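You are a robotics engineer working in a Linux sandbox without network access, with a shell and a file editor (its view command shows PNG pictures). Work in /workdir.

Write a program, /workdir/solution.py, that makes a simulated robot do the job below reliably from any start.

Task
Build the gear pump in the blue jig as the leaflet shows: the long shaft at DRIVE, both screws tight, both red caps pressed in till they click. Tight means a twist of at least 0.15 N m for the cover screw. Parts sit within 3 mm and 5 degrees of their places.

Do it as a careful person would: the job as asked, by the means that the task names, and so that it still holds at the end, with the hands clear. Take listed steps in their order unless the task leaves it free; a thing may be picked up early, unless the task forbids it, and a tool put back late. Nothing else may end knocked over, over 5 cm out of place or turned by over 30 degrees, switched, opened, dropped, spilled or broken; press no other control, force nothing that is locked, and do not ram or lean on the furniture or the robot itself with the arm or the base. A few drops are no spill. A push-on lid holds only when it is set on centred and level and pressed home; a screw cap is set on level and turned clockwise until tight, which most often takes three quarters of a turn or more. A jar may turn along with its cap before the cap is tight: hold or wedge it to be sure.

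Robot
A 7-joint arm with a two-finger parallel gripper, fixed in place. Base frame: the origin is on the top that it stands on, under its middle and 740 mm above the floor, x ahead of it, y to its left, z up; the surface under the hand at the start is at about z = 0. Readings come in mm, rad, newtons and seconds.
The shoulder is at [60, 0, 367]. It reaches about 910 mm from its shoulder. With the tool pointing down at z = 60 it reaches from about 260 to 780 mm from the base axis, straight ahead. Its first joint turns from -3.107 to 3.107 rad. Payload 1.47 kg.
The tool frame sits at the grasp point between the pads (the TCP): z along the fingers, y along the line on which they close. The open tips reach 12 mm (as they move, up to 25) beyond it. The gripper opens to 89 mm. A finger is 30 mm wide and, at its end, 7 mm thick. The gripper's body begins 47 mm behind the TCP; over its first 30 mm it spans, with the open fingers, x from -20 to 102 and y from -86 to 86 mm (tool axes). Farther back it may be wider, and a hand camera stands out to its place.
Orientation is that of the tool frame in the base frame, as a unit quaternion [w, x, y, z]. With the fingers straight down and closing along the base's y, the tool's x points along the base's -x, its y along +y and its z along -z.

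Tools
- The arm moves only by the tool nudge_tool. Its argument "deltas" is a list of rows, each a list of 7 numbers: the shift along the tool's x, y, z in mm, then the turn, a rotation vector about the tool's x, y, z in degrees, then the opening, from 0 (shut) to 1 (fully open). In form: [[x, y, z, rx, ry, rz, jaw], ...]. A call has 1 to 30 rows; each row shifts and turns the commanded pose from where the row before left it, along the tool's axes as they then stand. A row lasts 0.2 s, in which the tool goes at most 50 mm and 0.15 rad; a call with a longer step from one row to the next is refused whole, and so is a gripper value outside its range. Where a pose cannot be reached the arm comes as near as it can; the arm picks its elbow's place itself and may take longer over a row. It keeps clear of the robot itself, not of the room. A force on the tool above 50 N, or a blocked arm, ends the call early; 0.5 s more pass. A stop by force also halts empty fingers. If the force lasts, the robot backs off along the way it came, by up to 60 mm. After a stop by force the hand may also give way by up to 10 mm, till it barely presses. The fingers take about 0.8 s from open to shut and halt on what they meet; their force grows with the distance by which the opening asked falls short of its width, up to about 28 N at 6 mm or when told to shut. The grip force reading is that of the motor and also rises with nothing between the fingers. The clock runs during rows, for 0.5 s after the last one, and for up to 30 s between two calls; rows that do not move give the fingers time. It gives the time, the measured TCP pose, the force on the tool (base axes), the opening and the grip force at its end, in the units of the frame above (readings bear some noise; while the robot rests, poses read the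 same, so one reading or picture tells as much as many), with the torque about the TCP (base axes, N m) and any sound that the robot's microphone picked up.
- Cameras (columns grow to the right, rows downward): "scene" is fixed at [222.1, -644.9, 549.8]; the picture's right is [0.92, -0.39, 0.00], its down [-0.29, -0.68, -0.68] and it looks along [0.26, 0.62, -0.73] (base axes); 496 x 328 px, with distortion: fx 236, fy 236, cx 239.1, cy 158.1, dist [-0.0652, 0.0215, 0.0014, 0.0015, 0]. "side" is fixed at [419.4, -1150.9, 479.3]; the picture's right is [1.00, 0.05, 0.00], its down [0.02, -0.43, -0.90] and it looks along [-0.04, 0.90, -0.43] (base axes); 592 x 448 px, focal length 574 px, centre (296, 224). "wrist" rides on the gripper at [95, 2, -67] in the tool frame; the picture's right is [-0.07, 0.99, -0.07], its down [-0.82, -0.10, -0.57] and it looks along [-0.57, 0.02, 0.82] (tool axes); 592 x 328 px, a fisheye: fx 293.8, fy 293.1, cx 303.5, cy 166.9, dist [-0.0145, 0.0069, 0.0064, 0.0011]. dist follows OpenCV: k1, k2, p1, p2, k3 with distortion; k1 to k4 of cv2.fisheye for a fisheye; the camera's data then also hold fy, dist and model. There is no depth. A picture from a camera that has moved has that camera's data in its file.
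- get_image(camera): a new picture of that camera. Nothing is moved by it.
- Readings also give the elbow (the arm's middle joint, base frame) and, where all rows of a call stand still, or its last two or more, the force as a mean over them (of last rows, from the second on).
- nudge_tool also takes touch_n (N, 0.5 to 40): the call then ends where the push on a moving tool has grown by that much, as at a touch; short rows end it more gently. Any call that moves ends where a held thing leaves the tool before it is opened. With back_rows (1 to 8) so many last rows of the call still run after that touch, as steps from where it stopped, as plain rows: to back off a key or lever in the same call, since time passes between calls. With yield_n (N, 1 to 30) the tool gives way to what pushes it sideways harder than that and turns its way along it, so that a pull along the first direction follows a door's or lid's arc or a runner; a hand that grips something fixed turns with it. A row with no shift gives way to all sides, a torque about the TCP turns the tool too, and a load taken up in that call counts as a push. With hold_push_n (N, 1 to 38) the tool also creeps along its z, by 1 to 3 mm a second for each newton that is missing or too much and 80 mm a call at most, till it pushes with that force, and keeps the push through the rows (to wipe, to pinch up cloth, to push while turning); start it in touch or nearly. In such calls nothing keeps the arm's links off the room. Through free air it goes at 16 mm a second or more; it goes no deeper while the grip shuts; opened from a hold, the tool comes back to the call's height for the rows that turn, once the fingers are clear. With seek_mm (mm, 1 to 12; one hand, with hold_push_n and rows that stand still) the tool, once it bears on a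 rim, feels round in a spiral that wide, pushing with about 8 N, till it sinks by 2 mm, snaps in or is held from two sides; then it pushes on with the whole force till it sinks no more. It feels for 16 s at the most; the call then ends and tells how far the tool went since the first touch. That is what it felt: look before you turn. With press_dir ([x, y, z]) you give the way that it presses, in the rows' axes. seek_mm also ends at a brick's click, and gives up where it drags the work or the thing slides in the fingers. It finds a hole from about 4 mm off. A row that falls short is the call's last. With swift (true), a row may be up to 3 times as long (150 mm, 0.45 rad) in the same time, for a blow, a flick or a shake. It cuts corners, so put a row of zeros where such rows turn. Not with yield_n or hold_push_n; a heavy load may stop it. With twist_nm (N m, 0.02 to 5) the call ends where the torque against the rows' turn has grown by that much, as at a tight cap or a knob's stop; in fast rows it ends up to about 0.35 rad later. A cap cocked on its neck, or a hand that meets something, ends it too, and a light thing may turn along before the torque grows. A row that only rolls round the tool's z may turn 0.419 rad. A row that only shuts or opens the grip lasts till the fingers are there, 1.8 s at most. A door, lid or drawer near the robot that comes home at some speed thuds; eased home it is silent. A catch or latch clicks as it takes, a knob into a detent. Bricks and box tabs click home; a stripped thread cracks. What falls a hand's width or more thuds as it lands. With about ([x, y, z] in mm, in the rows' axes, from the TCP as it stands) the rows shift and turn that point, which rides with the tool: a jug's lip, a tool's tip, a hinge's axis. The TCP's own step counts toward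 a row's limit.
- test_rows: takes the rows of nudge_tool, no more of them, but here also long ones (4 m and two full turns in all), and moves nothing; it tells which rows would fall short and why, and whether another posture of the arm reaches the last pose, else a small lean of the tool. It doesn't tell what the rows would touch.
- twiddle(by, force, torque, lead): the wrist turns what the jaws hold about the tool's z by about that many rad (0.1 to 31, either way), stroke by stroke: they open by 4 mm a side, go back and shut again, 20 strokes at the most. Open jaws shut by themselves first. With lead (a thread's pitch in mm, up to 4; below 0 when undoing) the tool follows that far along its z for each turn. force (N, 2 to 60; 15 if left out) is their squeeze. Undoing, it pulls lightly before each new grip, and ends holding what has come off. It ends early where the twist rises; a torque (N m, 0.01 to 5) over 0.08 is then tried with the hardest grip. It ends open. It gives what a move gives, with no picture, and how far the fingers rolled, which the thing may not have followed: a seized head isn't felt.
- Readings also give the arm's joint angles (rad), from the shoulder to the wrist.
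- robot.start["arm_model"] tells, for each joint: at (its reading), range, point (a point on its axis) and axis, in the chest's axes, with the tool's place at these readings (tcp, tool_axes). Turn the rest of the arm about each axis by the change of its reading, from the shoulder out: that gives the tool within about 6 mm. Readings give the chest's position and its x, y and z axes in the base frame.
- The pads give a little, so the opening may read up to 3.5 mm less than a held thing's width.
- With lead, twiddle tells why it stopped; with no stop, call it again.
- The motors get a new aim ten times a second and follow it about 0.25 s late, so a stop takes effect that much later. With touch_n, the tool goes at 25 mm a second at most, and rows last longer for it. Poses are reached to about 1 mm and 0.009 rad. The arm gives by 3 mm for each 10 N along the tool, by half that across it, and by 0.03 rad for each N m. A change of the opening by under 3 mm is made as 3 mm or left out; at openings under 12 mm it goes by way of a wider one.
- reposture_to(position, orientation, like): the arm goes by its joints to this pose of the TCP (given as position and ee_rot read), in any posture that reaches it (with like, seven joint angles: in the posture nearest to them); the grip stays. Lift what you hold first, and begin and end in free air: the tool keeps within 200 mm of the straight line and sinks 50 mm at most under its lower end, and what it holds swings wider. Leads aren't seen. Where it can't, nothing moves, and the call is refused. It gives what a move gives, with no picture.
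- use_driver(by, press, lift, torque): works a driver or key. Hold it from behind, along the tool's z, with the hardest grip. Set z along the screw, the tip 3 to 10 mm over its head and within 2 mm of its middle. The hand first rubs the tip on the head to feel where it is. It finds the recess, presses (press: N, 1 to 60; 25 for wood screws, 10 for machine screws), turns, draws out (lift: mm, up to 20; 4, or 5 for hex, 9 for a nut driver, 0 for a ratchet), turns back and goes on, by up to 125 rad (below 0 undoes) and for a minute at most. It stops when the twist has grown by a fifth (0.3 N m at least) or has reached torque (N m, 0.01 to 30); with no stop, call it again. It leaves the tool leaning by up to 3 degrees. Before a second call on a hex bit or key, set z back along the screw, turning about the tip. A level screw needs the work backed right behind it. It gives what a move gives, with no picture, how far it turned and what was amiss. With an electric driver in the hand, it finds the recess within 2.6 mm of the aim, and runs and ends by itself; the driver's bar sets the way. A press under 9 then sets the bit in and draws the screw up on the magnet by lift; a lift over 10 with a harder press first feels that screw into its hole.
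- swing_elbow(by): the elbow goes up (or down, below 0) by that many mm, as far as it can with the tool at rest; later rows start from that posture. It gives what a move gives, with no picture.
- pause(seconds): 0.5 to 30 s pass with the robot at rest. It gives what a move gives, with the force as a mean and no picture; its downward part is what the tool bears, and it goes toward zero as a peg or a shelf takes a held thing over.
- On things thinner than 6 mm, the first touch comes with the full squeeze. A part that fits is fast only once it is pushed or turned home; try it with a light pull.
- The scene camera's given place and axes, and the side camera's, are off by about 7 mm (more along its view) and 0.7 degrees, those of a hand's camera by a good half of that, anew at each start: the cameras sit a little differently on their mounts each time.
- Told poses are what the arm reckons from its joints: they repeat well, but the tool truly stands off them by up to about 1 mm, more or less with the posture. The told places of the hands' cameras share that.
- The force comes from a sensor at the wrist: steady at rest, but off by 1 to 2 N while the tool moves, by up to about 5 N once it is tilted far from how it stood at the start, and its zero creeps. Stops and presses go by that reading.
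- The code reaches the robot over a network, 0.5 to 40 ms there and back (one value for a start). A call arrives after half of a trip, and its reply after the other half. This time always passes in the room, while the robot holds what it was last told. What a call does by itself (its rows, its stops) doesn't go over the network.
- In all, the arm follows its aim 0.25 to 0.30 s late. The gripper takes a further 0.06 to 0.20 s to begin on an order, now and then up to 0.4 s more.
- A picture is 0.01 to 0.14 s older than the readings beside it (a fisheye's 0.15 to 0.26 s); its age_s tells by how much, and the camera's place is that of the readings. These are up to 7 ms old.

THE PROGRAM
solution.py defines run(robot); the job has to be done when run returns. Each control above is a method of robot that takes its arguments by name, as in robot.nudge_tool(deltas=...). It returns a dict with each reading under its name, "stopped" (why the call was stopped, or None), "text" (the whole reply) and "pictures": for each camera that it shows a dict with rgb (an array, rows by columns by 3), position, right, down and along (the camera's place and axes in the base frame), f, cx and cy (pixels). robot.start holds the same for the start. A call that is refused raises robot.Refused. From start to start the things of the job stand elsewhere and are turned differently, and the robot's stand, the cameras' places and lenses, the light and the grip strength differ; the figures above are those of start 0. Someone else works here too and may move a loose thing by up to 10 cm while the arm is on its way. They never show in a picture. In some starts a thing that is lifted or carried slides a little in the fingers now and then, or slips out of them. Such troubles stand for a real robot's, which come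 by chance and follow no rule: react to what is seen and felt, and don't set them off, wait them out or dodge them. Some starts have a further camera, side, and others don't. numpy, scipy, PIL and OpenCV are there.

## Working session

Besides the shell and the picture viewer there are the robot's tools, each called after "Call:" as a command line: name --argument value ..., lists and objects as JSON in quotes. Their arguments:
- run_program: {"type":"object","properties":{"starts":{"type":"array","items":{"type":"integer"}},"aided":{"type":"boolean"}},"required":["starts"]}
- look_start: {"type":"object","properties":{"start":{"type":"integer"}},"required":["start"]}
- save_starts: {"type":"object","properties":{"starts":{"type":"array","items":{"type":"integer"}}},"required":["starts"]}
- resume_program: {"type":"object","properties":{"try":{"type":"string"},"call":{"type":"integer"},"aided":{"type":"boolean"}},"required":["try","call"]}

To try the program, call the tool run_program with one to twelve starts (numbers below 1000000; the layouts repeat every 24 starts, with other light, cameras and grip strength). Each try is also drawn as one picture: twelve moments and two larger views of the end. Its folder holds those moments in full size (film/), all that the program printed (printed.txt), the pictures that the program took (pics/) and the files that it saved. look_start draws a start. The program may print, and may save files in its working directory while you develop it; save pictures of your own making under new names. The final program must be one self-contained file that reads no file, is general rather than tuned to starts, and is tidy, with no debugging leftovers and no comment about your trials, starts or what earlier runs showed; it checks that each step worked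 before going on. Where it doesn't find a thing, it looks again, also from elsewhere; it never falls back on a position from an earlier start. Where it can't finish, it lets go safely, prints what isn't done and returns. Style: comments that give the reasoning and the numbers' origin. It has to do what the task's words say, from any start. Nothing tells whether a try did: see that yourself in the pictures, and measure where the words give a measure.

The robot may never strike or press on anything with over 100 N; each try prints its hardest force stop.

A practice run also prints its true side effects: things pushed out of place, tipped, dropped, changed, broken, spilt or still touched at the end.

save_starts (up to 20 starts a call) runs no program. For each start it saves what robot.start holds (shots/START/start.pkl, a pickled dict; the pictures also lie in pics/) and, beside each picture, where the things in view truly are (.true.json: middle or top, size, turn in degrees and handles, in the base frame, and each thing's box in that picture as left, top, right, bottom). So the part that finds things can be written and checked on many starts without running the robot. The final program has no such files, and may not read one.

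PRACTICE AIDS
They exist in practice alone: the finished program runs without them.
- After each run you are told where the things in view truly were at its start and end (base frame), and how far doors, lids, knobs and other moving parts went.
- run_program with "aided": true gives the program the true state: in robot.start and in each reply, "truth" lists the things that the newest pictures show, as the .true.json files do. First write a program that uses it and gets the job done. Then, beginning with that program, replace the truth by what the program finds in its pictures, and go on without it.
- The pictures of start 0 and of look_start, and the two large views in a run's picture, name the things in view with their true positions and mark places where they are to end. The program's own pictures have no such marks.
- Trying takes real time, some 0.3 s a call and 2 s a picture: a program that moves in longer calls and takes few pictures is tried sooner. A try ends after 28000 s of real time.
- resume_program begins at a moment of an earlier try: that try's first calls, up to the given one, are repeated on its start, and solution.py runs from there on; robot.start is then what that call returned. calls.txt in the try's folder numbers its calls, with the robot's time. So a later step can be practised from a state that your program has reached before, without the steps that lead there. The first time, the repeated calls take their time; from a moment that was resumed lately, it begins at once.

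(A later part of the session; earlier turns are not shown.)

```bash
cd /workdir && cat src/10_job.py
```

```text
# ---------------------------------------------------------------------------------------------
# The job
# ---------------------------------------------------------------------------------------------
# In the pump's frame, which is the end plate's (for the key, in that of the racks):
#   seat    where the part's frame ends up      mouth   the height at which its underside can first catch
#   proud   how far above the seat it stands when it has merely dropped in
#   push    the most force while it is held     slack   how far short of its depth it may be let go
#   spot    where the fingertips press it home  tamp    and with what force
Step = namedtuple("Step", "kind seat mouth proud push slack spot tamp")

BODY_STEPS = (
    [Step(END_PLATE, (0, 0, 0), 10, 0, 8, 3, (0, 0, 18), 8)]
    + [Step(BUSH, (x, 0, 4), 18, 0, 14, 2.5, (x, 0, 18), 42) for x in (DRIVE_X, -DRIVE_X)]
    + [Step(DOWEL, (x, y, 4), 18, 0, 20, 9, (x, y, 46), 44) for x, y in Slab.DOWEL_HOLES]
    + [Step(HOUSING, (0, 0, 18), 46, 0, 12, 3, (0, 19, 36), 12),
       Step(DRIVE_GEAR, (DRIVE_X, 0, 6), 36, 0, 8, 3, (DRIVE_X, 0, 73.6), 10),
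       Step(IDLER_GEAR, (-DRIVE_X, 0, 6), 36, 0, 6, 3, (-DRIVE_X, 0, 47.6), 10),
       Step(COVER, (0, 0, 36), 73.6, 0, 14, 3, (-DRIVE_X, 0, 36 + BOSS_TOP), 15)])
SCREW_STEPS = [Step(SCREW, (x, y, 12), 52, 5, 3, 8, (x, y, 60), 0) for x, y in Slab.SCREW_HOLES]
# The port on the leaflet's side comes first: the hand has to reach it across the other one.
CAP_STEPS = [Step(CAP, (x, y, 44), 52, 1.3, 4, 1.5, (x, y, 64), 42) for x, y in PORTS[::-1]]
STEPS = BODY_STEPS + SCREW_STEPS + CAP_STEPS
KEY_BACK = Step(KEY, (310, 75, -6), 40, 0, 3, 12, None, 0)


def persist(action, what, attempts=3):
    for _ in range(attempts):
        try:
            return action()
        except Setback as trouble:
            print(f"{what}: {trouble}")
    raise CannotFinish(f"{what}: no success in {attempts} attempts")


class Job:
    def __init__(self, robot):
        self.arm = Arm(robot)
        self.eye = Eye(self.arm)
        self.hand = Hand(self.arm, self.eye)
        self.placed = {}        # the part that has been put in for a step
        self.clicked = set()
        self.done = set()

    @property
    def bench(self):
        return self.eye.bench

    def build(self):
        persist(self.eye.set_up, "finding the jig")
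        persist(self.eye.survey, "finding the parts")
        for step in STEPS:
            persist(lambda: self.fit(step), step.kind.name, 8)
            if step is SCREW_STEPS[-1]:
                persist(self.tighten_screws, "tightening the screws", 6)
                persist(self.put_key_back, KEY.name, 5)

    def fit(self, step):
        self.clear_hand()
        for _ in range(6):
            if step in self.placed:
                return self.secure(step)
            self.advance(self.eye.find(step.kind), step)
        raise Setback("it was moved again and again without coming to lie well")

    def advance(self, part, step):
        """One move that brings the part into its seat, or to where it is easier to take."""
        move = self.choose_move(part, step)
        if not move:
            return self.hand.rake(part, *Planner(self.arm, self.bench.room(part)).rake(part.seen))
        self.hand.take(part, move)
        if not move.step:
            return self.hand.lay_down()
        seat = self.hand.insert()
        if move.step is step and step is not KEY_BACK:
            part.seat, self.placed[step] = seat, part

    def clear_hand(self):
        """After a setback: puts down what is still held, or notes where it was lost."""
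        part, move = self.hand.part, self.hand.move
        if part and not len(self.arm.load):
            part.where, self.hand.part = np.r_[self.arm.pose[:2, 3], self.bench.jig[2, 3]], None
        elif part and move.step is KEY_BACK:
            self.hand.insert()
        elif part:
            goals = self.resting_goals(part.kind, move.pose)
            placing = Planner(self.arm, self.bench.room()).placing(move.grip, move.width, goals)
            if not placing:
                raise Setback("there is nowhere to put the part down")
            self.hand.move = move._replace(goal=placing[0])
            self.hand.lay_down()

    def choose_move(self, part, step):
        """Straight into the pump if any grip allows it; else stood up, or laid where there is more room."""
        kind, pose = part.kind, part.seen.pose
        choices = [self.seat_goals(step)]
        planner = Planner(self.arm, self.bench.room(part))
        if tilt_of(pose) > 20 and step is CAP_STEPS[0]:
            # Level fingers may not get past the drive shaft. Stood in the other port, the cap can be taken from above.
            choices.append(self.seat_goals(CAP_STEPS[1]))
        if tilt_of(pose) > 20 and kind not in (SCREW, KEY):
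            # The squat bush settles onto its end from up to 52 degrees.
            tilts = (15, -15, 32, -32) if kind is BUSH else (0,)
            choices += [self.resting_goals(kind, spin("y", tilt)) for tilt in tilts]
        if tilt_of(pose) > 160:
            choices += [self.resting_goals(kind, spin("y", tilt)) for tilt in (120, -120)]
        choices.append(self.resting_goals(kind, pose))
        return next(filter(None, (planner.move(part.seen, goals) for goals in choices)), None)

    def seat_goals(self, step):
        kind = step.kind
        yaws = np.arange(0, 360, kind.period if isinstance(kind, Slab) or kind is IDLER_GEAR else 10.0)
        if kind is IDLER_GEAR:
            # A tooth of one gear faces a gap of the other, and they turn opposite ways.
            drive = next(part for part in self.bench.parts if part.kind is DRIVE_GEAR)
            yaws = yaws + Gear.period / 2 - heading_of(drive.seat)
        costs = np.zeros(len(yaws))
        if kind is KEY:
            # Its handle goes back along the holder, as it was.
            costs = np.where(np.abs(wrap(yaws - 90, 180)) < 25, np.abs(wrap(yaws - 90, 180)) / 10, 10)
        poses = self.bench.frame_of(kind) @ raised(shift(*step.seat), step.proud) @ spin("z", yaws)
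        # It has to be in far enough to stand by itself.
        short = {BUSH: 8.6, DOWEL: 4, IDLER_GEAR: 3, SCREW: 20, CAP: 2.5, KEY: 10}.get(kind, 0)
        return Goals(poses, costs, short, step)

    def resting_goals(self, kind, pose):
        """Poses at free places on the bench, tilted like this one."""
        room, shoulder = self.bench.room(), self.arm.chain.shoulder
        rest = rigid((0, 0, 0), pose[:3, :3]) @ shift(0, 0, -kind.length / 2)
        rest = raised(rest, -place(rest, kind.skin)[:, 2].min())
        spots = list(Planner(self.arm, room).free_spots(self.bench.top))
        poses = np.concatenate([shift(*spot) @ spin("z", np.arange(0, 360, 15)) @ rest for spot in spots])
        # A lying part is handiest with its top pointing away from the shoulder.
        inward = (poses[:, :2, 2] * unit((shoulder - point(poses))[:, :2])).sum(1)
        costs = np.repeat(np.arange(len(spots)), 24) / 2 + 2 * inward
        clear = room.headroom(place(poses, kind.skin), 12) > -1
        return Goals(poses[clear], costs[clear], 0.5, None)

    def secure(self, step):
        """Presses the part home and makes sure that it is there. A screw only has to stand in its hole."""
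        part = self.placed[step]
        proud = self.tamp(step)
        there = -2.5 < proud < step.mouth - step.seat[2] - 1
        if not self.eye.inspect(part) or not there:
            part.seat, part.where = None, point(self.bench.pump, *step.spot)
            del self.placed[step]
            raise Setback(f"it is not in its seat (felt {proud:+.1f} mm off its height)")
        if proud > 1.8 + step.proud * (step.kind is SCREW):
            raise Setback(f"it stands {proud:.1f} mm proud")
        if step.kind is CAP and step not in self.clicked and proud > 0.5:
            raise Setback("it has not clicked")
        if step.kind is not SCREW:
            self.done.add(step)

    def tamp(self, step):
        """Presses on the part with the shut fingertips. Returns how far it then stands above its seat."""
        arm, bench = self.arm, self.bench
        tool = Planner(arm, bench.room(self.placed[step])).touch(point(bench.pump, *step.spot))
        above = self.hand.hover(tool, 0, 30 if step.kind is SCREW else 20)
        arm.sounds = ""
        touched = arm.feel(raised(tool, -4), step=3)
        lowest = arm.height
        if touched and step.kind is CAP:
            lowest = arm.press(step.tamp, tool[2, 3] - 2, arm.heard_click)
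            if arm.heard_click():
                self.clicked.add(step)
        elif touched and step.tamp:
            lowest = arm.press(step.tamp, tool[2, 3] + 0.2)
        arm.move(above)
        return lowest - tool[2, 3]

    def tighten_screws(self):
        self.put_key_back()
        steps = [step for step in SCREW_STEPS if step not in self.done]
        heads = [point(self.bench.pump, *step.spot) + [0, 0, self.tamp(step)] for step in steps]
        key = self.bench.key
        # Along its handle the key keeps the lean that it has in its holder; across, the jaws right it.
        hole = self.bench.racks @ shift(*KEY_BACK.seat)
        upright = hole @ spin("z", heading_of(inverse(hole) @ key.seen.pose))
        pivot = (KEY_BACK.mouth - KEY_BACK.seat[2]) / 2
        lean = np.degrees((inverse(upright) @ key.seen.pose)[1, 3] / (Key.HANDLE - pivot))
        key.seen.pose = upright @ shift(0, 0, pivot) @ spin("x", -lean) @ shift(0, 0, -pivot)
        move = Planner(self.arm, self.bench.room(key)).move(key.seen, self.seat_goals(KEY_BACK))
        if not move:
            raise Setback("the hand cannot get at the key")
        self.hand.take(key, move._replace(opening=40))
        for step, head in zip(steps, heads):
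            self.hand.drive(head)
            self.done.add(step)
        self.hand.insert()
        # A screw that binds on its way down would feel tight, too.
        for step in steps:
            if self.tamp(step) > 1.5:
                self.done.remove(step)
                raise Setback("a screw's head is not down on the cover")

    def put_key_back(self):
        """Sees to it that the key stands in its holder."""
        self.clear_hand()
        for _ in range(4):
            key = self.eye.find(KEY)
            if key.seen.floor > -np.inf:
                return
            self.advance(key, KEY_BACK)
        raise Setback("the key does not go back into its holder")

    def retire(self):
        """Leaves the hand empty, open and well above the bench."""
        try:
            persist(self.clear_hand, "putting the part down", 2)
        except CannotFinish:
            self.arm.feel(raised(self.arm.pose, -self.arm.height), step=5)
            self.hand.let_go()
        self.arm.move(raised(self.arm.pose, max(10, 200 - self.arm.height)))
        self.arm.jaws(60)


def run(robot):
    job = Job(robot)
    try:
        job.build()
        print("The pump is built.")
    except CannotFinish as trouble:
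        left = [step.kind.name for step in STEPS if step not in job.done]
        print(f"Stopped: {trouble}. Not done: {', '.join(left)}.")
    job.retire()
```

```bash
cd /workdir && cat src/04_camera.py src/05_search.py
```

```text
# ---------------------------------------------------------------------------------------------
# Pictures
# ---------------------------------------------------------------------------------------------

def ramp(values, low, high):
    return np.clip((values - low) / (high - low), 0, 1)


class View:
    """A picture with its camera. Colours are kept as logarithms: light then only adds to them."""

    def __init__(self, picture, mount=np.eye(4), hand=None):
        self.picture = picture
        axes = np.array([picture["right"], picture["down"], picture["along"]]).T
        self.told = rigid(picture["position"], axes)
        self.pose = self.told @ mount
        # The 6 keeps the grain in black areas from turning into large steps.
        self.colour = np.log(cv2.GaussianBlur(picture["rgb"].astype(np.float32), (0, 0), 0.6) + 6)
        self.clear = np.zeros(self.colour.shape[:2], np.uint8)
        self.clear[3:-3, 3:-3] = 1
        self.top_colour, self.materials = None, {}
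        if hand is not None:
            self.mask_hand(*hand)

    def mask_hand(self, tool, opening):
        """Blanks the fingers and their links, with room for the error of the camera's mount."""
        inner, tip = opening / 2, tip_reach(opening)
        slack = 1.0 if np.abs(self.pose - self.told).max() > 1e-6 else 5.0
        for side in (-1, 1):
            for outer, near, far in ((7, 0, 15), (13, 14, 40), (20, 33, 55), (45, 50, 75)):
                corners = block((-16 - slack, 16 + slack), (inner - slack, inner + outer + slack),
                                (tip - far, tip - near + slack), 100) * [1, side, 1]
                self.cover(place(tool, corners))

    def cover(self, points, rim=0):
        """Blanks a small convex thing, and so many pixels round it."""
        hull = cv2.convexHull(np.round(self.project(points)).astype(np.int32))
        cv2.fillConvexPoly(self.clear, hull, 0)
        cv2.polylines(self.clear, [hull], True, 0, 2 * rim + 1)

    def blank(self, corners):
        """Blanks a flat polygon; its sides are curved in the picture."""
        cv2.fillPoly(self.clear, [np.round(self.project(sides(corners, 0, 5)[:, :3])).astype(np.int32)], 0)

    def copy(self):
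        twin = copy.copy(self)
        twin.clear = self.clear.copy()
        return twin

    def learn_materials(self, top_points):
        """Maps from 0 to 1 of how well each pixel fits each material, given points of the bench top.

        Colours are taken relative to that top's, which cancels the light and the camera's cast.
        """
        pixels = self.project(top_points)
        self.top_colour = np.median(self.sample(self.colour, pixels)[self.shows(pixels)], 0)
        red, green, blue = cv2.split(cv2.GaussianBlur(self.colour, (0, 0), 0.7) - self.top_colour)
        warm, yellow = red - green, green - blue
        grey = ramp(np.hypot(warm - 0.09, yellow + 0.05), 0.4, 0.2)
        # The top is a little green even in shadow, and bare steel is not.
        steel = grey * ramp(0.6 * warm - 0.4 * yellow, 0.005, 0.06)
        self.materials = {
            "red": ramp(warm, 0.35, 0.9),
            "yellow": ramp(yellow, 0.3, 0.6),
            "brass": ramp(warm + yellow, 0.15, 0.4) * ramp(warm, 0.9, 0.6) * ramp(warm, -0.05, 0.1),
            "green": ramp(-warm, 0.1, 0.25) * ramp(yellow, -0.05, 0.08),
            "black": grey * ramp(green, -0.3, -0.9),
            "grey": grey,
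            "steel": steel,
            "bright": steel * ramp(green, -0.7, -0.3)}

    def tinted(self, material):
        """This view with the material's map as a fourth colour, to bring out the outline of such a part."""
        twin = copy.copy(self)
        tint = 0.3 * self.materials[material]
        if material == "yellow":        # strong enough to outweigh the edges between the handle's facets
            _, green, blue = cv2.split(np.exp(self.colour - self.top_colour))
            tint = np.log(1 + 4 * np.maximum(green - blue, 0))
        twin.colour = np.dstack([self.colour, self.top_colour.mean() + tint])
        return twin

    @property
    def eye(self):
        return point(self.pose)

    def project(self, points, pose=None):
        pose = self.pose if pose is None else pose
        x, y, z = np.moveaxis((points - pose[:3, 3]) @ pose[:3, :3], -1, 0)
        lens = self.picture
        off_axis = np.arctan2(np.hypot(x, y), z)
        if lens.get("model") == "fisheye":
            bent = off_axis * np.polyval([*lens["dist"][::-1], 1], off_axis ** 2)
            u, v = np.array([x, y]) * bent / (np.hypot(x, y) + 1e-9)
        else:
            k1, k2, p1, p2, k3 = lens["dist"] if lens.get("dist") is not None else np.zeros(5)
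            x, y = np.array([x, y]) / np.maximum(z, 1)
            r2 = x * x + y * y
            radial = np.polyval([k3, k2, k1, 1], r2)
            u = x * radial + 2 * p1 * x * y + p2 * (r2 + 2 * x * x)
            v = y * radial + p1 * (r2 + 2 * y * y) + 2 * p2 * x * y
        pixels = np.stack([lens["cx"] + lens["f"] * u, lens["cy"] + lens.get("fy", lens["f"]) * v], -1)
        # Beyond 1.05 rad the fisheye's corners are black and the other lens models fold back.
        return np.where(off_axis[..., None] < 1.05, pixels, pixels * 0 + 5000 * unit(np.stack([u, v], -1)))

    @staticmethod
    def sample(image, pixels, method=cv2.INTER_LINEAR):
        # cv2.remap takes maps of under 32767 rows, so the pixels go in as rows of 512.
        flat = pixels.reshape(-1, 2).astype(np.float32)
        padded = np.vstack([flat, np.zeros((512 - len(flat) % 512, 2), np.float32)]).reshape(-1, 512, 2)
        values = cv2.remap(image, padded, None, method, borderMode=cv2.BORDER_REPLICATE)
        return values.reshape(-1, *image.shape[2:])[:len(flat)].reshape(pixels.shape[:-1] + image.shape[2:])

    def shows(self, pixels):
        return self.sample(self.clear, pixels, cv2.INTER_NEAREST) > 0

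    def plan(self, image, frame, xs, ys):
        """The image as seen from straight above, on the plane z = 0 of the frame."""
        x, y = np.meshgrid(xs, ys)
        pixels = self.project(place(frame, np.stack([x, y, 0 * x], -1)))
        return self.sample(image, pixels), self.shows(pixels)

    def trace(self, pose, edges):
        """Where the edges of a thing at this pose fall in the picture, and their normals there."""
        pixels = self.project(place(pose, edges[:, :3]))
        along = unit(self.project(place(pose, edges[:, :3] + 0.1 * edges[:, 3:])) - pixels)
        return pixels, along[..., ::-1] * [1, -1]

    def support(self, pixels, normals):
        """From 0 to 1: how clearly the colour changes across each piece of edge and not along it."""
        across, along = (np.mean((self.sample(self.colour, pixels + way) - self.sample(self.colour, pixels - way)) ** 2, -1)
                         for way in (normals, normals[..., ::-1] * [1, -1]))
        return np.maximum(across - 2 * along, 0) / (across + along + 0.08 ** 2)     # grain gives about 0.03

    def find_edges(self, pixels, normals, reach):
        """The strongest step of colour near each pixel, along its normal, and a weight for it."""
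        offsets = np.arange(-reach - 1, reach + 1.01, 0.25)
        lines = pixels[:, None] + offsets[:, None] * normals[:, None]
        sideways = (normals[:, ::-1] * [1, -1])[:, None]
        # Blur is symmetric in plain brightness, so the step is located there.
        profile = sum(np.exp(self.sample(self.colour, lines + k * sideways, cv2.INTER_CUBIC)) for k in (-0.7, 0, 0.7))
        steps = np.linalg.norm(profile[:, 4:] - profile[:, :-4], axis=2)
        contrast = steps / np.linalg.norm(profile[:, 2:-2], axis=2)
        offsets = offsets[2:-2]
        peaks = (steps[:, 1:-1] >= steps[:, 2:]) & (steps[:, 1:-1] >= steps[:, :-2])
        merit = (contrast * np.exp(-0.5 * (offsets / reach) ** 2))[:, 1:-1] * peaks
        rows, best = np.arange(len(pixels)), merit.argmax(1) + 1
        before, at, after = (steps[rows, best + k] for k in (-1, 0, 1))
        offset = offsets[best] + 0.125 * np.clip((before - after) / (before - 2 * at + after - 1e-6), -1, 1)
        found = pixels + offset[:, None] * normals
        return found, np.clip(contrast[rows, best] / 0.12, 0, 1) * peaks.any(1) * self.shows(found)


def apparent_lengths(edges, eye):
    return np.linalg.norm(np.cross(edges[:, 3:], unit(eye - edges[:, :3])), axis=1)


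def fit_edges(views, model, start, spread, reaches):
    """Moves a model till its edges lie on those of the pictures.

    model.poses(values, view) gives the thing's pose and the camera's, model.edges(pose, view) the
    edges that can be seen. The spread says how far each value is expected to be from its start.
    Returns the values and the share of the edges that were found within a pixel.
    """
    values = start = np.array(start, float)
    for reach in reaches:
        matches = []
        for view in views:
            pose, view.pose = model.poses(values, view)
            edges = model.edges(pose, view)
            pixels, normals = view.trace(pose, edges)
            seen = view.shows(pixels) & (apparent_lengths(edges, point(inverse(pose), *view.eye)) > 0.8)
            if seen.any():
                matches.append((view, edges[seen, :3], normals[seen],
                                *view.find_edges(pixels[seen], normals[seen], reach)))
        if not matches:
            return values, 0.0
        weights = np.concatenate([match[-1] for match in matches])

        def misses(trial):
            rows = []
            for view, points, normals, found, _ in matches:
                pose, camera = model.poses(trial, view)
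                rows.append(((view.project(place(pose, points), camera) - found) * normals).sum(1))
            return np.concatenate(rows)

        values = least_squares(lambda trial: np.r_[misses(trial) * weights, 0.3 * (trial - start) / spread],
                               values, loss="cauchy", f_scale=max(0.4, reach / 4), max_nfev=12).x
    return values, float(np.mean(weights * (np.abs(misses(values)) < 1)))


# ---------------------------------------------------------------------------------------------
# The jig
# ---------------------------------------------------------------------------------------------
# Its frame sits in the middle of its top, with the DRIVE mark on the -y side.

JIG_THICKNESS = 10
JIG_OUTLINE = rectangle(-75, 75, -45, 45)
JIG_STOPS = ([rectangle(47, 56, -16, 16, 10) * [x, 1, 1] for x in (-1, 1)]
             + [rectangle(26, 42, 28, 36, 10) * [x, y, 1] for x in (-1, 1) for y in (-1, 1)])
DRIVE_MARK = np.array([[DRIVE_X - 5.5, -36.3, 0], [DRIVE_X + 5.5, -36.3, 0], [DRIVE_X, -28.8, 0]])


def far_sides(rim, eye):
    """On a block's near sides its top meets a flank of the same colour, which gives no clean edge."""
    return rim[np.cross(rim[:, 3:], eye - rim[:, :3])[:, 2] > 0]


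class JigModel:
    """Values: the jig's x, y, z and yaw, then the six errors of the wrist camera's mount."""
    RIM = sides(JIG_OUTLINE, 4, 6)
    MARKS = np.vstack([sides(DRIVE_MARK, 1, 2)]
                      + [loop(circle(x, y, 0, 4.25, 16)) for x in (-66, 66) for y in (-36, 36)])

    @staticmethod
    def poses(values, view):
        return shift(*values[:3]) @ spin("z", values[3]), view.told @ twist(values[4:])

    def edges(self, pose, view):
        return np.vstack([far_sides(self.RIM, point(inverse(pose), *view.eye)), self.MARKS])


def blue_patches(view):
    """Blue patches at table height, as (misfit to the jig's size, pose)."""
    red, green, blue = np.moveaxis(view.colour, -1, 0)
    mask = ((blue - red > 0.4) & (blue - green > 0.14)).astype(np.float32)
    cell = 2.5
    xs, ys = np.arange(-300, 900, cell), np.arange(-850, 850, cell)
    plan, seen = view.plan(mask, shift(0, 0, JIG_THICKNESS / 2), xs, ys)
    plan = cv2.morphologyEx(((plan > 0.5) & seen).astype(np.uint8), cv2.MORPH_CLOSE, np.ones((3, 3)))
    patches = []
    for outline in cv2.findContours(plan, cv2.RETR_EXTERNAL, cv2.CHAIN_APPROX_SIMPLE)[0]:
        (x, y), size, yaw = cv2.minAreaRect((outline * cell + [xs[0], ys[0]]).astype(np.float32))
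        area = cv2.contourArea(outline) * cell ** 2
        if area > 2500 and max(size) < 240:
            misfit = abs(max(size) / 150 - 1) + abs(min(size) / 90 - 1) + 1 - area / np.prod(size)
            patches.append((misfit, shift(x, y, JIG_THICKNESS / 2) @ spin("z", yaw + 90 * (size[0] < size[1]))))
    return patches


def mark_yellowness(view, jig):
    """How yellow the yellowest spot is where the jig's DRIVE arrow ought to be."""
    plan, seen = view.plan(view.colour, jig, np.arange(-21, -4), np.arange(-41, -25))
    return np.where(seen, plan[..., 0] - plan[..., 2], -1).max()


# ---------------------------------------------------------------------------------------------
# Finding the leaflet and the parts
# ---------------------------------------------------------------------------------------------

LEAFLET = place(spin("x", 62), rectangle(-211, 211, 0, 297))        # an A3 sheet that leans back


def find_leaflet(views, table):
    """The leaflet's pose behind the jig: where an A3 outline is brighter inside than outside."""
    rim = np.vstack([stretch(a, b, 25) for a, b in zip(LEAFLET, np.roll(LEAFLET, -1, 0))])
    inward = np.cross(point(spin("x", 62), z=1), unit(rim[:, 3:]))
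    best = table
    for steps, band in (((range(-300, 400, 14), range(70, 380, 10), range(-36, 37, 3)), 9),
                        ((range(-12, 13, 2), range(-9, 10), np.arange(-3, 3.1, 0.5)), 3)):
        x, y, yaw = combinations(*steps)
        poses = best @ shift(x, y, 0) @ spin("z", yaw)
        gain, count = 0, 0
        for view, chunk in itertools.product(views, np.array_split(np.arange(len(rim)), 6)):
            inner, outer = (view.project(place(poses, (rim[:, :3] + k * band * inward)[chunk])) for k in (1, -1))
            red = np.ascontiguousarray(view.colour[..., 0])
            seen = view.shows(inner) & view.shows(outer)
            gain = gain + (np.clip((view.sample(red, inner) - view.sample(red, outer)) / 0.3, -1, 1) * seen).sum(1)
            count = count + seen.sum(1)
        # An outline that is mostly out of sight must not win on a few points.
        score = gain / (count + 20)
        best = poses[score.argmax()]
    return best, score.max()


class Plan:
    """A patch of the bench seen from straight above, merged from several views, at any height."""
    CELL = 1.5
    PAD = 50        # cells all round, so that a part near the border can be laid over the maps

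    def __init__(self, views, frame, half_x, half_y):
        self.views, self.frame = views, frame
        self.xs, self.ys = (np.arange(-half, half, self.CELL) for half in (half_x, half_y))
        self.levels = {}

    def level(self, height):
        """Maps, 0 to 255, of the edges in eight directions and of the materials at that height."""
        height = 5 * round(height / 5)
        if height not in self.levels:
            frame = raised(self.frame, height)
            sums, total = {}, 1e-4
            for view in self.views:
                layers, seen = view.plan(np.dstack([view.colour, *view.materials.values()]), frame, self.xs, self.ys)
                maps = dict(zip(view.materials, np.moveaxis(layers[..., 3:], -1, 0)))
                colour = np.dstack([layers[..., :3], 0.3 * maps["steel"]])
                x, y, z = point(inverse(frame), *view.eye)
                # Outlines keep their shape only when seen steeply, so those views count most.
                weight = (z * z / (z * z + (self.xs - x) ** 2 + (self.ys[:, None] - y) ** 2)) ** 4
                weight = (weight * cv2.erode(seen.astype(np.uint8), None)).astype(np.float32)
                dx, dy = (cv2.Sobel(colour, -1, *order, scale=0.25) for order in ((1, 0), (0, 1)))
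                xx, xy, yy = ((a * b).mean(2) for a, b in ((dx, dx), (dx, dy), (dy, dy)))
                for k in range(8):
                    across = (yy - xx) * np.cos(k * np.pi / 4).item() - 2 * xy * np.sin(k * np.pi / 4).item()
                    maps[k] = cv2.dilate(np.maximum(across, 0) / (xx + yy + 0.1 ** 2), np.ones((2, 2)))
                sums = {key: sums.get(key, 0) + weight * image for key, image in maps.items()}
                total = total + weight
            self.levels[height] = {key: np.pad((255 * image / total).astype(np.uint8), self.PAD)
                                   for key, image in sums.items()}
        return self.levels[height]

    def match(self, points, keys):
        """For each cell, the mean of the named maps at these offsets from it."""
        total = np.zeros((len(self.ys), len(self.xs)), np.uint16)
        for (x, y, z), key in zip(points, keys):
            row, column = self.PAD + round(y / self.CELL), self.PAD + round(x / self.CELL)
            total += self.level(z)[key][row:row + len(self.ys), column:column + len(self.xs)]
        return total / np.float32(255 * len(points))

    def search(self, kind, tilt, free, count):
        """The likeliest poses of such a part at rest on the free cells, the best first."""
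        rest = kind.resting(tilt)
        eye = point(inverse(rest), z=1000)
        edges = kind.edges(eye)
        edges = edges[apparent_lengths(edges, eye) > 0.7 * np.linalg.norm(edges[:, 3:], axis=1)]
        edges = edges[::1 + len(edges) // 120]
        yaws, scores = kind.yaws(tilt), []
        for pose in spin("z", yaws) @ rest:
            score = self.match(place(pose, edges[:, :3]), np.round(bearing(edges[:, 3:] @ pose[:3, :3].T) / 22.5) % 8)
            for name, points in kind.swatches(eye).items():
                score *= ramp(self.match(place(pose, points), [name] * len(points)), 0, 0.7)
            scores.append(score * free)
        scores = np.array(scores)
        for _ in range(count):
            # At each of the best places, the three best ways round are passed on.
            _, row, column = np.unravel_index(scores.argmax(), scores.shape)
            top, left = max(row - 8, 0), max(column - 8, 0)
            near = scores[:, top:row + 9, left:column + 9]
            for _ in range(3):
                k, row, column = np.unravel_index(near.argmax(), near.shape)
                if near[k, row, column] > 0.12:
                    yield self.frame @ shift(self.xs[left + column], self.ys[top + row], 0) @ spin("z", yaws[k])
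                near[np.abs(wrap(yaws - yaws[k])) < min(30, yaws[-1] / 4 + 1)] = 0
            near[:] = 0


class Sighting:
    """A part fitted to some views. Values: x, y, z and yaw from a spot on its support, and its tilt.

    What lies below the floor is hidden in a hole.
    """

    def __init__(self, views, kind, spot, tilt=0, floor=-np.inf, reaches=(4, 2.5, 1.5)):
        self.kind, self.spot, self.floor = kind, spot, floor
        # A lying gear may be propped on something or hang over an edge, so its tilt is left open.
        spread = [3, 3, 0.1, 10, 2 if tilt and isinstance(kind, Gear) else 0.01]
        values, _ = fit_edges(views, self, [0, 0, 0, 0, tilt], spread, reaches)
        self.fitted = self.poses(values, views[0])[0]
        outline, colour, length = rate(views, self, self.fitted)
        self.quality = outline * colour
        # Each view is off by up to a millimetre, which the fit takes up as a false height.
        # So the part is slid along the line of sight, back onto its support.
        ray = sum(unit(point(self.fitted, z=kind.length / 2) - view.eye) for view in views) @ spot[:3, :3]
        self.spot = spot @ shift(*values[:3] - ray * values[2] / ray[2]) @ spin("z", values[3])
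        self.tilt = values[4]
        self.pose = self.spot @ kind.resting(self.tilt)
        # Clutter alone reaches a quality of about 0.2; of two good fits the larger explains more.
        self.evidence = (self.quality - 0.2) * np.sqrt(length)

    def poses(self, values, view):
        return self.spot @ shift(*values[:3]) @ spin("z", values[3]) @ self.kind.resting(values[4]), view.pose

    def edges(self, pose, view):
        edges = self.kind.edges(point(inverse(pose), *view.eye))
        return edges[place(pose, edges[:, :3])[:, 2] > self.floor]

    @property
    def middle(self):
        return point(self.pose, z=self.kind.length / 2)

    def overlaps(self, other):
        """No two parts can bring their axes within 8 mm, and no two gears their teeth within 24."""
        if isinstance(self.kind, Gear) and isinstance(other.kind, Gear):
            if np.linalg.norm((point(self.pose, z=21) - point(other.pose, z=21))[:2]) < 22:
                return True
        mine, theirs = (place(s.pose, block((0, 0), (0, 0), (4, s.kind.length - 4), 4))[:, :2] for s in (self, other))
        return np.linalg.norm(mine[:, None] - theirs, axis=2).min() < (7 if self.kind is SCREW else 10)


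def rate(views, model, pose):
    """How much of the part's outline and of its colour the views bear out, and the length of outline seen."""
    found, length, fits = 0, 1e-9, {}
    for view in views:
        eye = point(inverse(pose), *view.eye)
        edges = model.edges(pose, view)
        pixels, normals = view.trace(pose, edges)
        lengths = apparent_lengths(edges, eye) * view.shows(pixels)
        found, length = found + lengths @ view.support(pixels, normals), length + lengths.sum()
        for name, points in model.kind.swatches(eye).items():
            pixels = view.project(place(pose, points))
            fits.setdefault(name, []).extend(view.sample(view.materials[name], pixels)[view.shows(pixels)])
    colour = np.prod([ramp(sum(values) / (len(values) + 1), 0.15, 0.6) for values in fits.values()])
    return found / length, colour, length / len(views)


def nearest_views(views, target, count=3):
    """The views from nearest by that show the target, without those from much farther off."""
    showing = [view for view in views if view.shows(view.project(target + circle(0, 0, 0, 8, 6))).mean() > 0.4]
    showing.sort(key=lambda view: np.linalg.norm(view.eye - target))
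    return [view for view in showing[:count]
            if np.linalg.norm(view.eye - target) < 1.3 * np.linalg.norm(showing[0].eye - target)]
```

```bash
cd /workdir && cat src/06_bench.py src/07_looking.py
```

```text
# ---------------------------------------------------------------------------------------------
# What is known about the bench
# ---------------------------------------------------------------------------------------------

# The racks are bolted down beside the jig. In its frame: their tops, and for each kind of part
# its holes as (x, y, bottom, top).
RACKS = [rectangle(130, 320, -35, -5, 12), rectangle(135, 265, -132, -88, 8), rectangle(125, 220, 56, 84, 6)]
KEY_HOLDER = rectangle(282, 338, 55, 95, 40)
KEY_HANDLE = rectangle(272, 348, 64, 86, 111)
GEAR_HOLES = [(170, -110, -4, 8), (230, -110, -4, 8)]
RACK_HOLES = {DOWEL: [(159, -20, -6, 12), (203, -20, -6, 12)], SCREW: [(247, -20, -6, 12), (291, -20, -6, 12)],
              CAP: [(150, 70, -2, 6), (195, 70, -2, 6)], DRIVE_GEAR: GEAR_HOLES, IDLER_GEAR: GEAR_HOLES,
              KEY: [(310, 75, -6, 40)]}

# The plainest come first: what has been recognised is blanked for the rest. The two gears can be
# taken for each other, so they are decided together.
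SEARCH_ORDER = [(KEY,), (COVER,), (HOUSING,), (END_PLATE,), (CAP,), (BUSH,), (SCREW,), (DRIVE_GEAR, IDLER_GEAR),
                (DOWEL,)]


def grown(corners, margin):
    return corners + margin * sum(unit(corners - np.roll(corners, way, 0)) for way in (-1, 1))


class RackModel:
    """Values: how far the racks' frame is off the jig's in x, y, z and yaw."""
    RIMS = np.vstack([sides(corners, 6, 6) for corners in RACKS])

    def __init__(self, jig):
        self.jig = jig

    def poses(self, values, view):
        return self.jig @ shift(*values[:3]) @ spin("z", values[3]), view.pose

    def edges(self, pose, view):
        return far_sides(self.RIMS, point(inverse(pose), *view.eye))


class Part:
    def __init__(self, kind):
        self.kind = kind
        self.seen = None        # its last Sighting, while it lies loose
        self.seat = None        # its pose in the pump's frame, once it is in the pump
        self.where = None       # where its middle was last seen, put down or lost
        self.tries = 0
        self.doubted = False


class Bench:
    def __init__(self, jig, leaflet):
        self.jig = self.racks = self.pump = jig
        self.leaflet = leaflet
        kinds = [END_PLATE, HOUSING, COVER, DRIVE_GEAR, IDLER_GEAR] + 2 * [BUSH, DOWEL, SCREW, CAP] + [KEY]
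        self.parts = [Part(kind) for kind in kinds]
        self.key = self.parts[-1]

    @property
    def top(self):
        """A frame on the bench top, under the jig."""
        return raised(self.jig, -JIG_THICKNESS)

    def frame_of(self, kind):
        """The frame in which such a part's seat is given."""
        return self.racks if kind is KEY else self.pump

    def fixtures(self):
        return ([place(self.jig, corners) for corners in [JIG_OUTLINE] + JIG_STOPS]
                + [place(self.racks, corners) for corners in RACKS + [KEY_HOLDER]])

    def ledges(self):
        """Level tops onto which a part may fall, each as a frame and its half sizes."""
        tops = [(self.jig, JIG_OUTLINE)] + [(self.racks, corners) for corners in RACKS + [KEY_HOLDER]]
        slab = self.top_slab()
        if slab:
            tops.append((self.pump @ slab.seat, Slab.OUTLINE + [0, 0, slab.kind.length]))
        return [(frame @ shift(*corners.mean(0)), *(np.ptp(corners, axis=0)[:2] / 2 + 30)) for frame, corners in tops]

    def holes(self, kind):
        """Where such a part may stand in a hole, each as its spot and the height of the hole's mouth."""
        holes = [(self.racks, hole) for hole in RACK_HOLES.get(kind, [])]
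        if kind is CAP and self.top_slab() and self.top_slab().kind is COVER:
            taken = [part.seat[1, 3] for part in self.parts if part.kind is CAP and part.seat is not None]
            holes += [(self.pump, (x, y, 45.3, 52)) for x, y in PORTS if not np.isclose(y, taken).any()]
        return [(frame @ shift(x, y, bottom), frame[2, 3] + top) for frame, (x, y, bottom, top) in holes]

    def part_obstacles(self, parts):
        return [points for part in parts if part.seen or part.seat is not None
                for points in part.kind.obstacles(part.seen.pose if part.seen else self.pump @ part.seat)]

    def room(self, without=None):
        # The leaflet is a flight of steps up its slope; its prop reaches 195 mm back.
        leaflet = [place(self.leaflet, rectangle(-214, 214, y, 195, min(268, (y + 9) * np.tan(np.radians(62)))))
                   for y in range(-3, 140, 6)]
        parts = self.part_obstacles([part for part in self.parts if part is not without])
        if not (without and without.kind is KEY):       # the key is tall, so its place is shunned even unseen
            parts.append(place(self.racks, KEY_HANDLE))
        return HeightMap(self.top[2, 3], STAND + self.fixtures() + leaflet + parts)

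    def prepare(self, view):
        """Blanks the leaflet, whose drawings look like parts, and learns the colours."""
        view.blank(place(self.leaflet, LEAFLET * 1.03 - [0, 4, 0]))
        points = place(self.top, block((-330, 480), (-215, 260), (0.5, 0.5), 10))
        view.learn_materials(points[self.room().above(points, 8) > 0])
        return view

    def top_slab(self):
        return max((part for part in self.parts if part.seat is not None and isinstance(part.kind, Slab)),
                   key=lambda part: part.seat[2, 3], default=None)

    def find_pump(self, views):
        """The pump can shift by a millimetre in the jig. Tells whether its top was made out."""
        slab = self.top_slab()
        seen = Sighting(views, slab.kind, self.pump @ slab.seat, reaches=(6, 3, 1.5))
        pump = seen.fitted @ inverse(slab.seat)
        found = seen.quality > 0.4 and np.abs(untwist(inverse(self.jig) @ pump)).max() < 4
        if found:
            self.pump = raised(pump, self.jig[2, 3] - pump[2, 3])
        return found

    def recognise(self, views, parts, frame, half_x, half_y):
        """Looks for these loose parts in a patch of the bench. Those that are not there count as lost."""
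        for part in parts:
            part.seen = None
        views, rest = ([view.copy() for view in views] for _ in range(2))
        for view, corners in itertools.product(rest, self.fixtures()):
            for drop in np.arange(0, corners[0, 2] - frame[2, 3] - 0.5, 3):
                view.blank(grown(corners, 1.5) - [0, 0, drop])
        plan = Plan(rest, frame, half_x, half_y)
        for kinds in SEARCH_ORDER:
            wanted = [part for part in parts if part.kind in kinds]
            if not wanted:
                continue
            for view, points in itertools.product(rest, self.part_obstacles(self.parts)):
                if points[:, 2].max() > frame[2, 3] + 1:
                    view.cover(np.maximum(points, [-np.inf, -np.inf, frame[2, 3]]), 2)
            for view, points in itertools.product(views, self.part_obstacles([self.key])):
                view.cover(points, 2)       # it may hide what stands in the racks
            options = {kind: self.sightings(kind, views, plan) for kind in {part.kind for part in wanted}}
            choices = [choice for choice in itertools.product(*[options[part.kind] + [None] for part in wanted])
                       if not any(a and b and a.overlaps(b) for a, b in itertools.combinations(choice, 2))]
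            best = max(choices, key=lambda choice: sum(seen.evidence for seen in choice if seen))
            for part, seen in zip(wanted, best):
                part.seen, part.where = seen, seen.middle if seen else part.where

    def sightings(self, kind, views, plan):
        """Whatever looks like this kind of part, on the bench top or in its rack."""
        x, y = np.meshgrid(plan.xs, plan.ys)
        free = self.room().above(place(plan.frame, np.stack([x, y, 0 * x + 1], -1)), 2) > 0
        guesses = [(False, spot, tilt, -np.inf) for tilt in kind.rests for spot in plan.search(kind, tilt, free, 3)]
        for spot, mouth in self.holes(kind):
            if (np.abs(point(inverse(plan.frame) @ spot)[:2]) < [plan.xs[-1], plan.ys[-1]]).all():
                guesses += [(True, spot @ spin("z", yaw), 0, mouth) for yaw in kind.yaws(0)[::2]]
        tinted = {racked: [view.tinted(kind.material) for view in (views if racked else plan.views)]
                  for racked in (False, True)}
        found = []
        for racked, spot, tilt, floor in guesses:
            near = nearest_views(tinted[racked], point(spot @ kind.resting(tilt), z=kind.length / 2))
            if near:
                # The key leans in its holder, by up to 5 mm at the handle.
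                found.append(Sighting(near, kind, spot, tilt, floor, (12, 7) * (kind is KEY) + (4, 2.5, 1.5)))
                found[-1].evidence += racked        # a chance match is far less likely in one given hole
        return [seen for seen in found if seen.evidence > 1.3
                and not any(part.seen and part.seen.overlaps(seen) for part in self.parts)]


# ---------------------------------------------------------------------------------------------
# Looking around
# ---------------------------------------------------------------------------------------------

class Eye:
    """Takes the wrist camera to where it can see, and keeps the bench up to date."""
    AREA = (70, 420, 290)       # searched for parts, in the jig's frame: middle x, half x, half y

    def __init__(self, arm):
        self.arm = arm
        self.mount = np.eye(4)
        self.bench = None
        self.shut_view = View(arm.robot.start["pictures"]["wrist"])     # the last one with shut jaws
        self.camera = inverse(arm.pose) @ self.shut_view.told

    def picture(self):
        self.arm.run([self.arm.row()])      # a picture is up to 0.26 s old, so the arm must have been still
        picture = self.arm.robot.get_image(camera="wrist")["pictures"]["wrist"]
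        view = View(picture, self.mount, (self.arm.pose, self.arm.width))
        if self.arm.width < 1:
            self.shut_view = view.copy()
        return self.bench.prepare(view) if self.bench else view

    def aims(self, target, distance, turn=0, lean=-15, roll=0, angle=22):
        """Tool poses that show the target, and how far each is from the one asked for.

        The turn counts from the heading toward the shoulder, which keeps the last joint mid-range.
        The target is seen at that angle from the tool's z; the fingertips come into view at 46.
        """
        turns, leans, rolls, extra = combinations(range(-180, 180, 30), range(-24, 37, 12), (-15, 0, 15),
                                                  (0, 25, 50, 80, 120, 170))
        ray = point(spin("y", -angle), z=1)
        poses = (shift(*target) @ facing(bearing(self.arm.chain.shoulder - target) + turn + turns)
                 @ spin("x", roll + rolls) @ spin("y", -lean - leans)
                 @ shift(*(-point(self.camera) - ray * (distance + extra)[:, None]).T))
        return poses, np.abs(turns) / 40 + np.abs(leans) / 9 + np.abs(rolls) / 9 + extra / 30

    def visit(self, room, poses, costs):
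        """A picture from the cheapest of the poses that the arm can take, or None."""
        order = np.argsort(costs)
        order = order[np.isfinite(costs[order]) & self.arm.within_reach(poses[order])]
        for k in order[:600]:
            if self.arm.headroom(room, poses[k], 0) > Arm.MARGIN and self.arm.posture_for(room, poses[k]) is not None:
                try:
                    self.arm.travel(room, poses[k], 0)
                    return self.picture()
                except NoWay:
                    continue
        return None

    def look(self, room, target, *aim):
        return self.visit(room, *self.aims(target, *aim))

    def find_jig(self):
        """The jig's rough pose, and a picture of it from high above."""
        unknown = HeightMap(268, STAND)     # so far, anything may be as tall as the leaflet
        patches = [patch for picture in self.arm.robot.start["pictures"].values() for patch in blue_patches(View(picture))]
        targets = [point(pose) for _, pose in sorted(patches, key=lambda patch: patch[0])[:3]]
        targets += [point(spin("z", angle), 450) for angle in (0, -45, 45, -90, 90)]
        for target in targets:
            view = self.look(unknown, target, 400, 0, -20)
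            for misfit, pose in blue_patches(view) if view else []:
                marks = [mark_yellowness(view, pose @ spin("z", yaw)) for yaw in (0, 180)]
                if misfit < 0.45 and abs(marks[0] - marks[1]) > 0.4:
                    return pose @ spin("z", 180 * np.argmax(marks)), view
        raise CannotFinish("the jig was not found")

    def set_up(self):
        """Finds the jig and the leaflet. Pictures of the jig from five sides also give the camera's mount."""
        jig, view = self.find_jig()
        views = [view]
        for x in (0, 200, -200):
            views += filter(None, [self.look(HeightMap(268, STAND), point(jig, x, 130), 420, 0, -25)])
            leaflet, score = find_leaflet(views, raised(jig, -JIG_THICKNESS))
            if score > 0.3:
                break
        else:
            raise CannotFinish("the leaflet was not found, so the arm cannot keep clear of it")
        # The jig's height is still open by a centimetre, and no part stands higher than 68 mm.
        room = HeightMap(80, Bench(raised(jig, 8), leaflet @ shift(0, -15, 8)).room().obstacles)
        aims = ((210, 100, -10, 0, 24), (230, 40, -32, 0, 16), (210, 0, -15, 12, 22), (210, -40, 8, 0, 26),
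                (210, -110, -15, 0, 20))
        close = list(filter(None, [self.look(room, point(jig), *aim) for aim in aims]))
        fits = [fit_edges(close, JigModel(), np.r_[point(jig, z=z), heading_of(jig), np.zeros(6)],
                          [20, 20, 10, 5, 4, 4, 4, 0.5, 0.5, 0.5], (20, 14, 10, 7, 4, 3, 2, 1.5)) for z in (-7, 0, 7)]
        values, share = max(fits, key=lambda fit: fit[1])
        if share < 0.65:        # a true fit finds nine tenths of the edges, a false one about half
            raise Setback("the pictures of the jig do not agree")
        jig, self.mount = shift(*values[:3]) @ spin("z", values[3]), twist(values[4:])
        for view in views + close:
            view.pose = view.told @ self.mount
        self.bench = Bench(jig, find_leaflet(views + close, raised(jig, -JIG_THICKNESS))[0])

    def shown(self, room, cameras, cells):
        """Which cells of the bench each camera pose would show steeply, with room for a whole part."""
        local = place(inverse(cameras), cells)
        clear = cv2.erode(self.shut_view.clear, np.ones((45, 45)))
        rays = point(cameras)[:, None] - cells
        good = View.sample(clear, self.shut_view.project(local, np.eye(4)), cv2.INTER_NEAREST) > 0
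        good &= (unit(rays)[..., 2] > 0.83) & (np.linalg.norm(rays, axis=-1) < 400)
        which, where = np.nonzero(good)
        good[which, where] = ~room.hides(cells[where], point(cameras)[which])
        return good

    def sweep(self, frame, half_x, half_y, turn):
        """Pictures of a patch of the bench, each from where it adds the most that has not been seen."""
        room = self.bench.room()
        safe = HeightMap(room.table + 70, room.obstacles)       # parts may stand anywhere
        cells = place(frame, block((-half_x + 25, half_x - 25), (-half_y + 25, half_y - 25), (8, 8), 22))
        cells = cells[room.above(cells, 5) > 0]
        poses, costs = [], []
        for target in place(frame, block((-half_x + 70, half_x - 70), (-half_y + 70, half_y - 70), (0, 0), 70)):
            turns, leans = combinations(range(-180, 180, 45), (-28, -14, 0))
            hands = facing(bearing(self.arm.chain.shoulder - target) + turn + turns, leans)
            poses.append(shift(*target) @ hands @ shift(*-point(self.camera) - point(spin("y", -28), z=285)))
            costs.append(np.abs(turns) / 300)
        poses, costs = np.concatenate(poses), np.concatenate(costs)
        shown = self.shown(room, poses @ self.camera, cells)
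        views, unseen = [], np.ones(len(cells), bool)
        for _ in range(16):
            gains = shown[:, unseen].sum(1)
            way = np.linalg.norm(point(poses) - point(self.arm.pose), axis=1) / 500
            view = self.visit(safe, poses, np.where(gains > 3, costs + way - np.log(gains + 1), np.inf))
            if view is None:
                break
            views.append(view)
            unseen &= ~self.shown(room, (self.arm.pose @ self.camera)[None], cells)[0]
        return views

    def loose_parts(self):
        return [part for part in self.bench.parts if part.seat is None]

    def survey(self, turn=0):
        """Finds all the loose parts anew."""
        bench = self.bench
        frame = bench.top @ shift(self.AREA[0], 0, 0)
        views = self.sweep(frame, *self.AREA[1:], turn)
        model = RackModel(bench.jig)
        values, share = fit_edges(views, model, np.zeros(4), [2, 2, 0.02, 0.5], (5, 3, 1.5))
        if share < 0.4:
            raise Setback("the racks were not found beside the jig")
        bench.racks = model.poses(values, views[0])[0]
        bench.recognise(views, self.loose_parts(), frame, *self.AREA[1:])

    def lost_parts(self):
        return [part for part in self.loose_parts() if not part.seen]

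    def search_near(self, centre):
        """Looks for lost parts round a point: on the bench top, and on whatever they may have fallen onto."""
        bench, half = self.bench, 170
        frame = shift(*centre[:2], bench.top[2, 3])
        views = self.sweep(frame, half, half, 0)
        for patch in [(frame, half, half)] + bench.ledges() if views else []:
            bench.recognise(views, self.lost_parts(), *patch)
        for part in self.lost_parts():
            if part.where is not None and np.linalg.norm((part.where - centre)[:2]) < 60:
                part.where = None

    def find(self, kind):
        """A loose part of this kind, just seen from close by, as are its neighbours."""
        bench, turns = self.bench, [0, 70, -70]
        for _ in range(8):
            known = [part for part in self.loose_parts() if part.kind is kind and part.where is not None]
            if not known:
                if not turns:
                    break
                self.survey(turns.pop(0))
                continue
            # Of two alike, one that stands is the easier to take, unless it has already given trouble.
            target = min(known, key=lambda part: part.tries // 3 + 0.5 * bool(part.seen and part.seen.tilt > 20)
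                         + np.linalg.norm(part.where - point(self.arm.pose)) / 3000)
            target.tries += 1
            centre = target.where
            near = [part for part in self.loose_parts()
                    if part.where is not None and np.linalg.norm((part.where - centre)[:2]) < 60]
            views = self.close_views(centre + [0, 0, 5], bench.room(target))
            level = target.seen.spot[2, 3] if target.seen and target.seen.floor == -np.inf else bench.top[2, 3]
            bench.recognise(views, near, shift(*centre[:2], level), 100, 100)
            found = [part for part in near if part.kind is kind and part.seen and np.linalg.norm(part.where - centre) < 25]
            if any(not part.seen for part in near):
                self.search_near(centre)
            if found:
                return min(found, key=lambda part: np.linalg.norm(part.where - centre))
        raise CannotFinish(f"no {kind.name} was found")

    def inspect(self, part):
        """Looks down on the pump, notes how it now lies and tells whether the part shows in its seat."""
        bench, slab = self.bench, self.bench.top_slab()
        top = point(bench.pump @ slab.seat, z=slab.kind.length)
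        turn = np.clip(wrap(heading_of(self.arm.pose) - bearing(self.arm.chain.shoulder - top)), -60, 60)
        view = self.look(bench.room(), top, 165, turn, -18)
        if not view:
            raise Setback("the camera cannot get over the pump")
        if not bench.find_pump([view]):
            if part is slab:
                return False
            raise Setback("the pump cannot be made out")
        if part is slab or part.kind in (DOWEL, SCREW):     # those two are better felt than seen
            return True
        spots = bench.pump @ shift(*point(part.seat)) @ spin("z", part.kind.yaws(0))
        seen = max((Sighting([view.tinted(part.kind.material)], part.kind, spot, 0, top[2] - 2, (2, 1.5)) for spot in spots),
                   key=lambda seen: seen.quality)
        part.seat = shift(*point(part.seat)) @ spin("z", heading_of(inverse(bench.pump) @ seen.pose))
        return seen.quality > 0.25

    def close_views(self, target, room):
        """Two pictures from close by, some 35 degrees apart, so that heights show too."""
        views, turn = [], self.arm.favour
        for roll in (-17, 17):
            poses, costs = self.aims(target, 175, turn, -15, roll)
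            eyes = point(poses @ self.camera)
            costs += 5 * room.hides(target + circle(0, 0, 2, 9, 6), eyes[:, None]).mean(1)
            for view in views:
                apart = np.degrees(np.arccos(np.clip(unit(eyes - target) @ unit(view.eye - target), -1, 1)))
                costs += np.maximum(0, 28 - apart) / 4
            views += filter(None, [self.visit(self.bench.room(), poses, costs)])
            turn = heading_of(self.arm.pose) - bearing(self.arm.chain.shoulder - target)
        if not views:
            raise Setback("the camera cannot get near enough")
        return views
```

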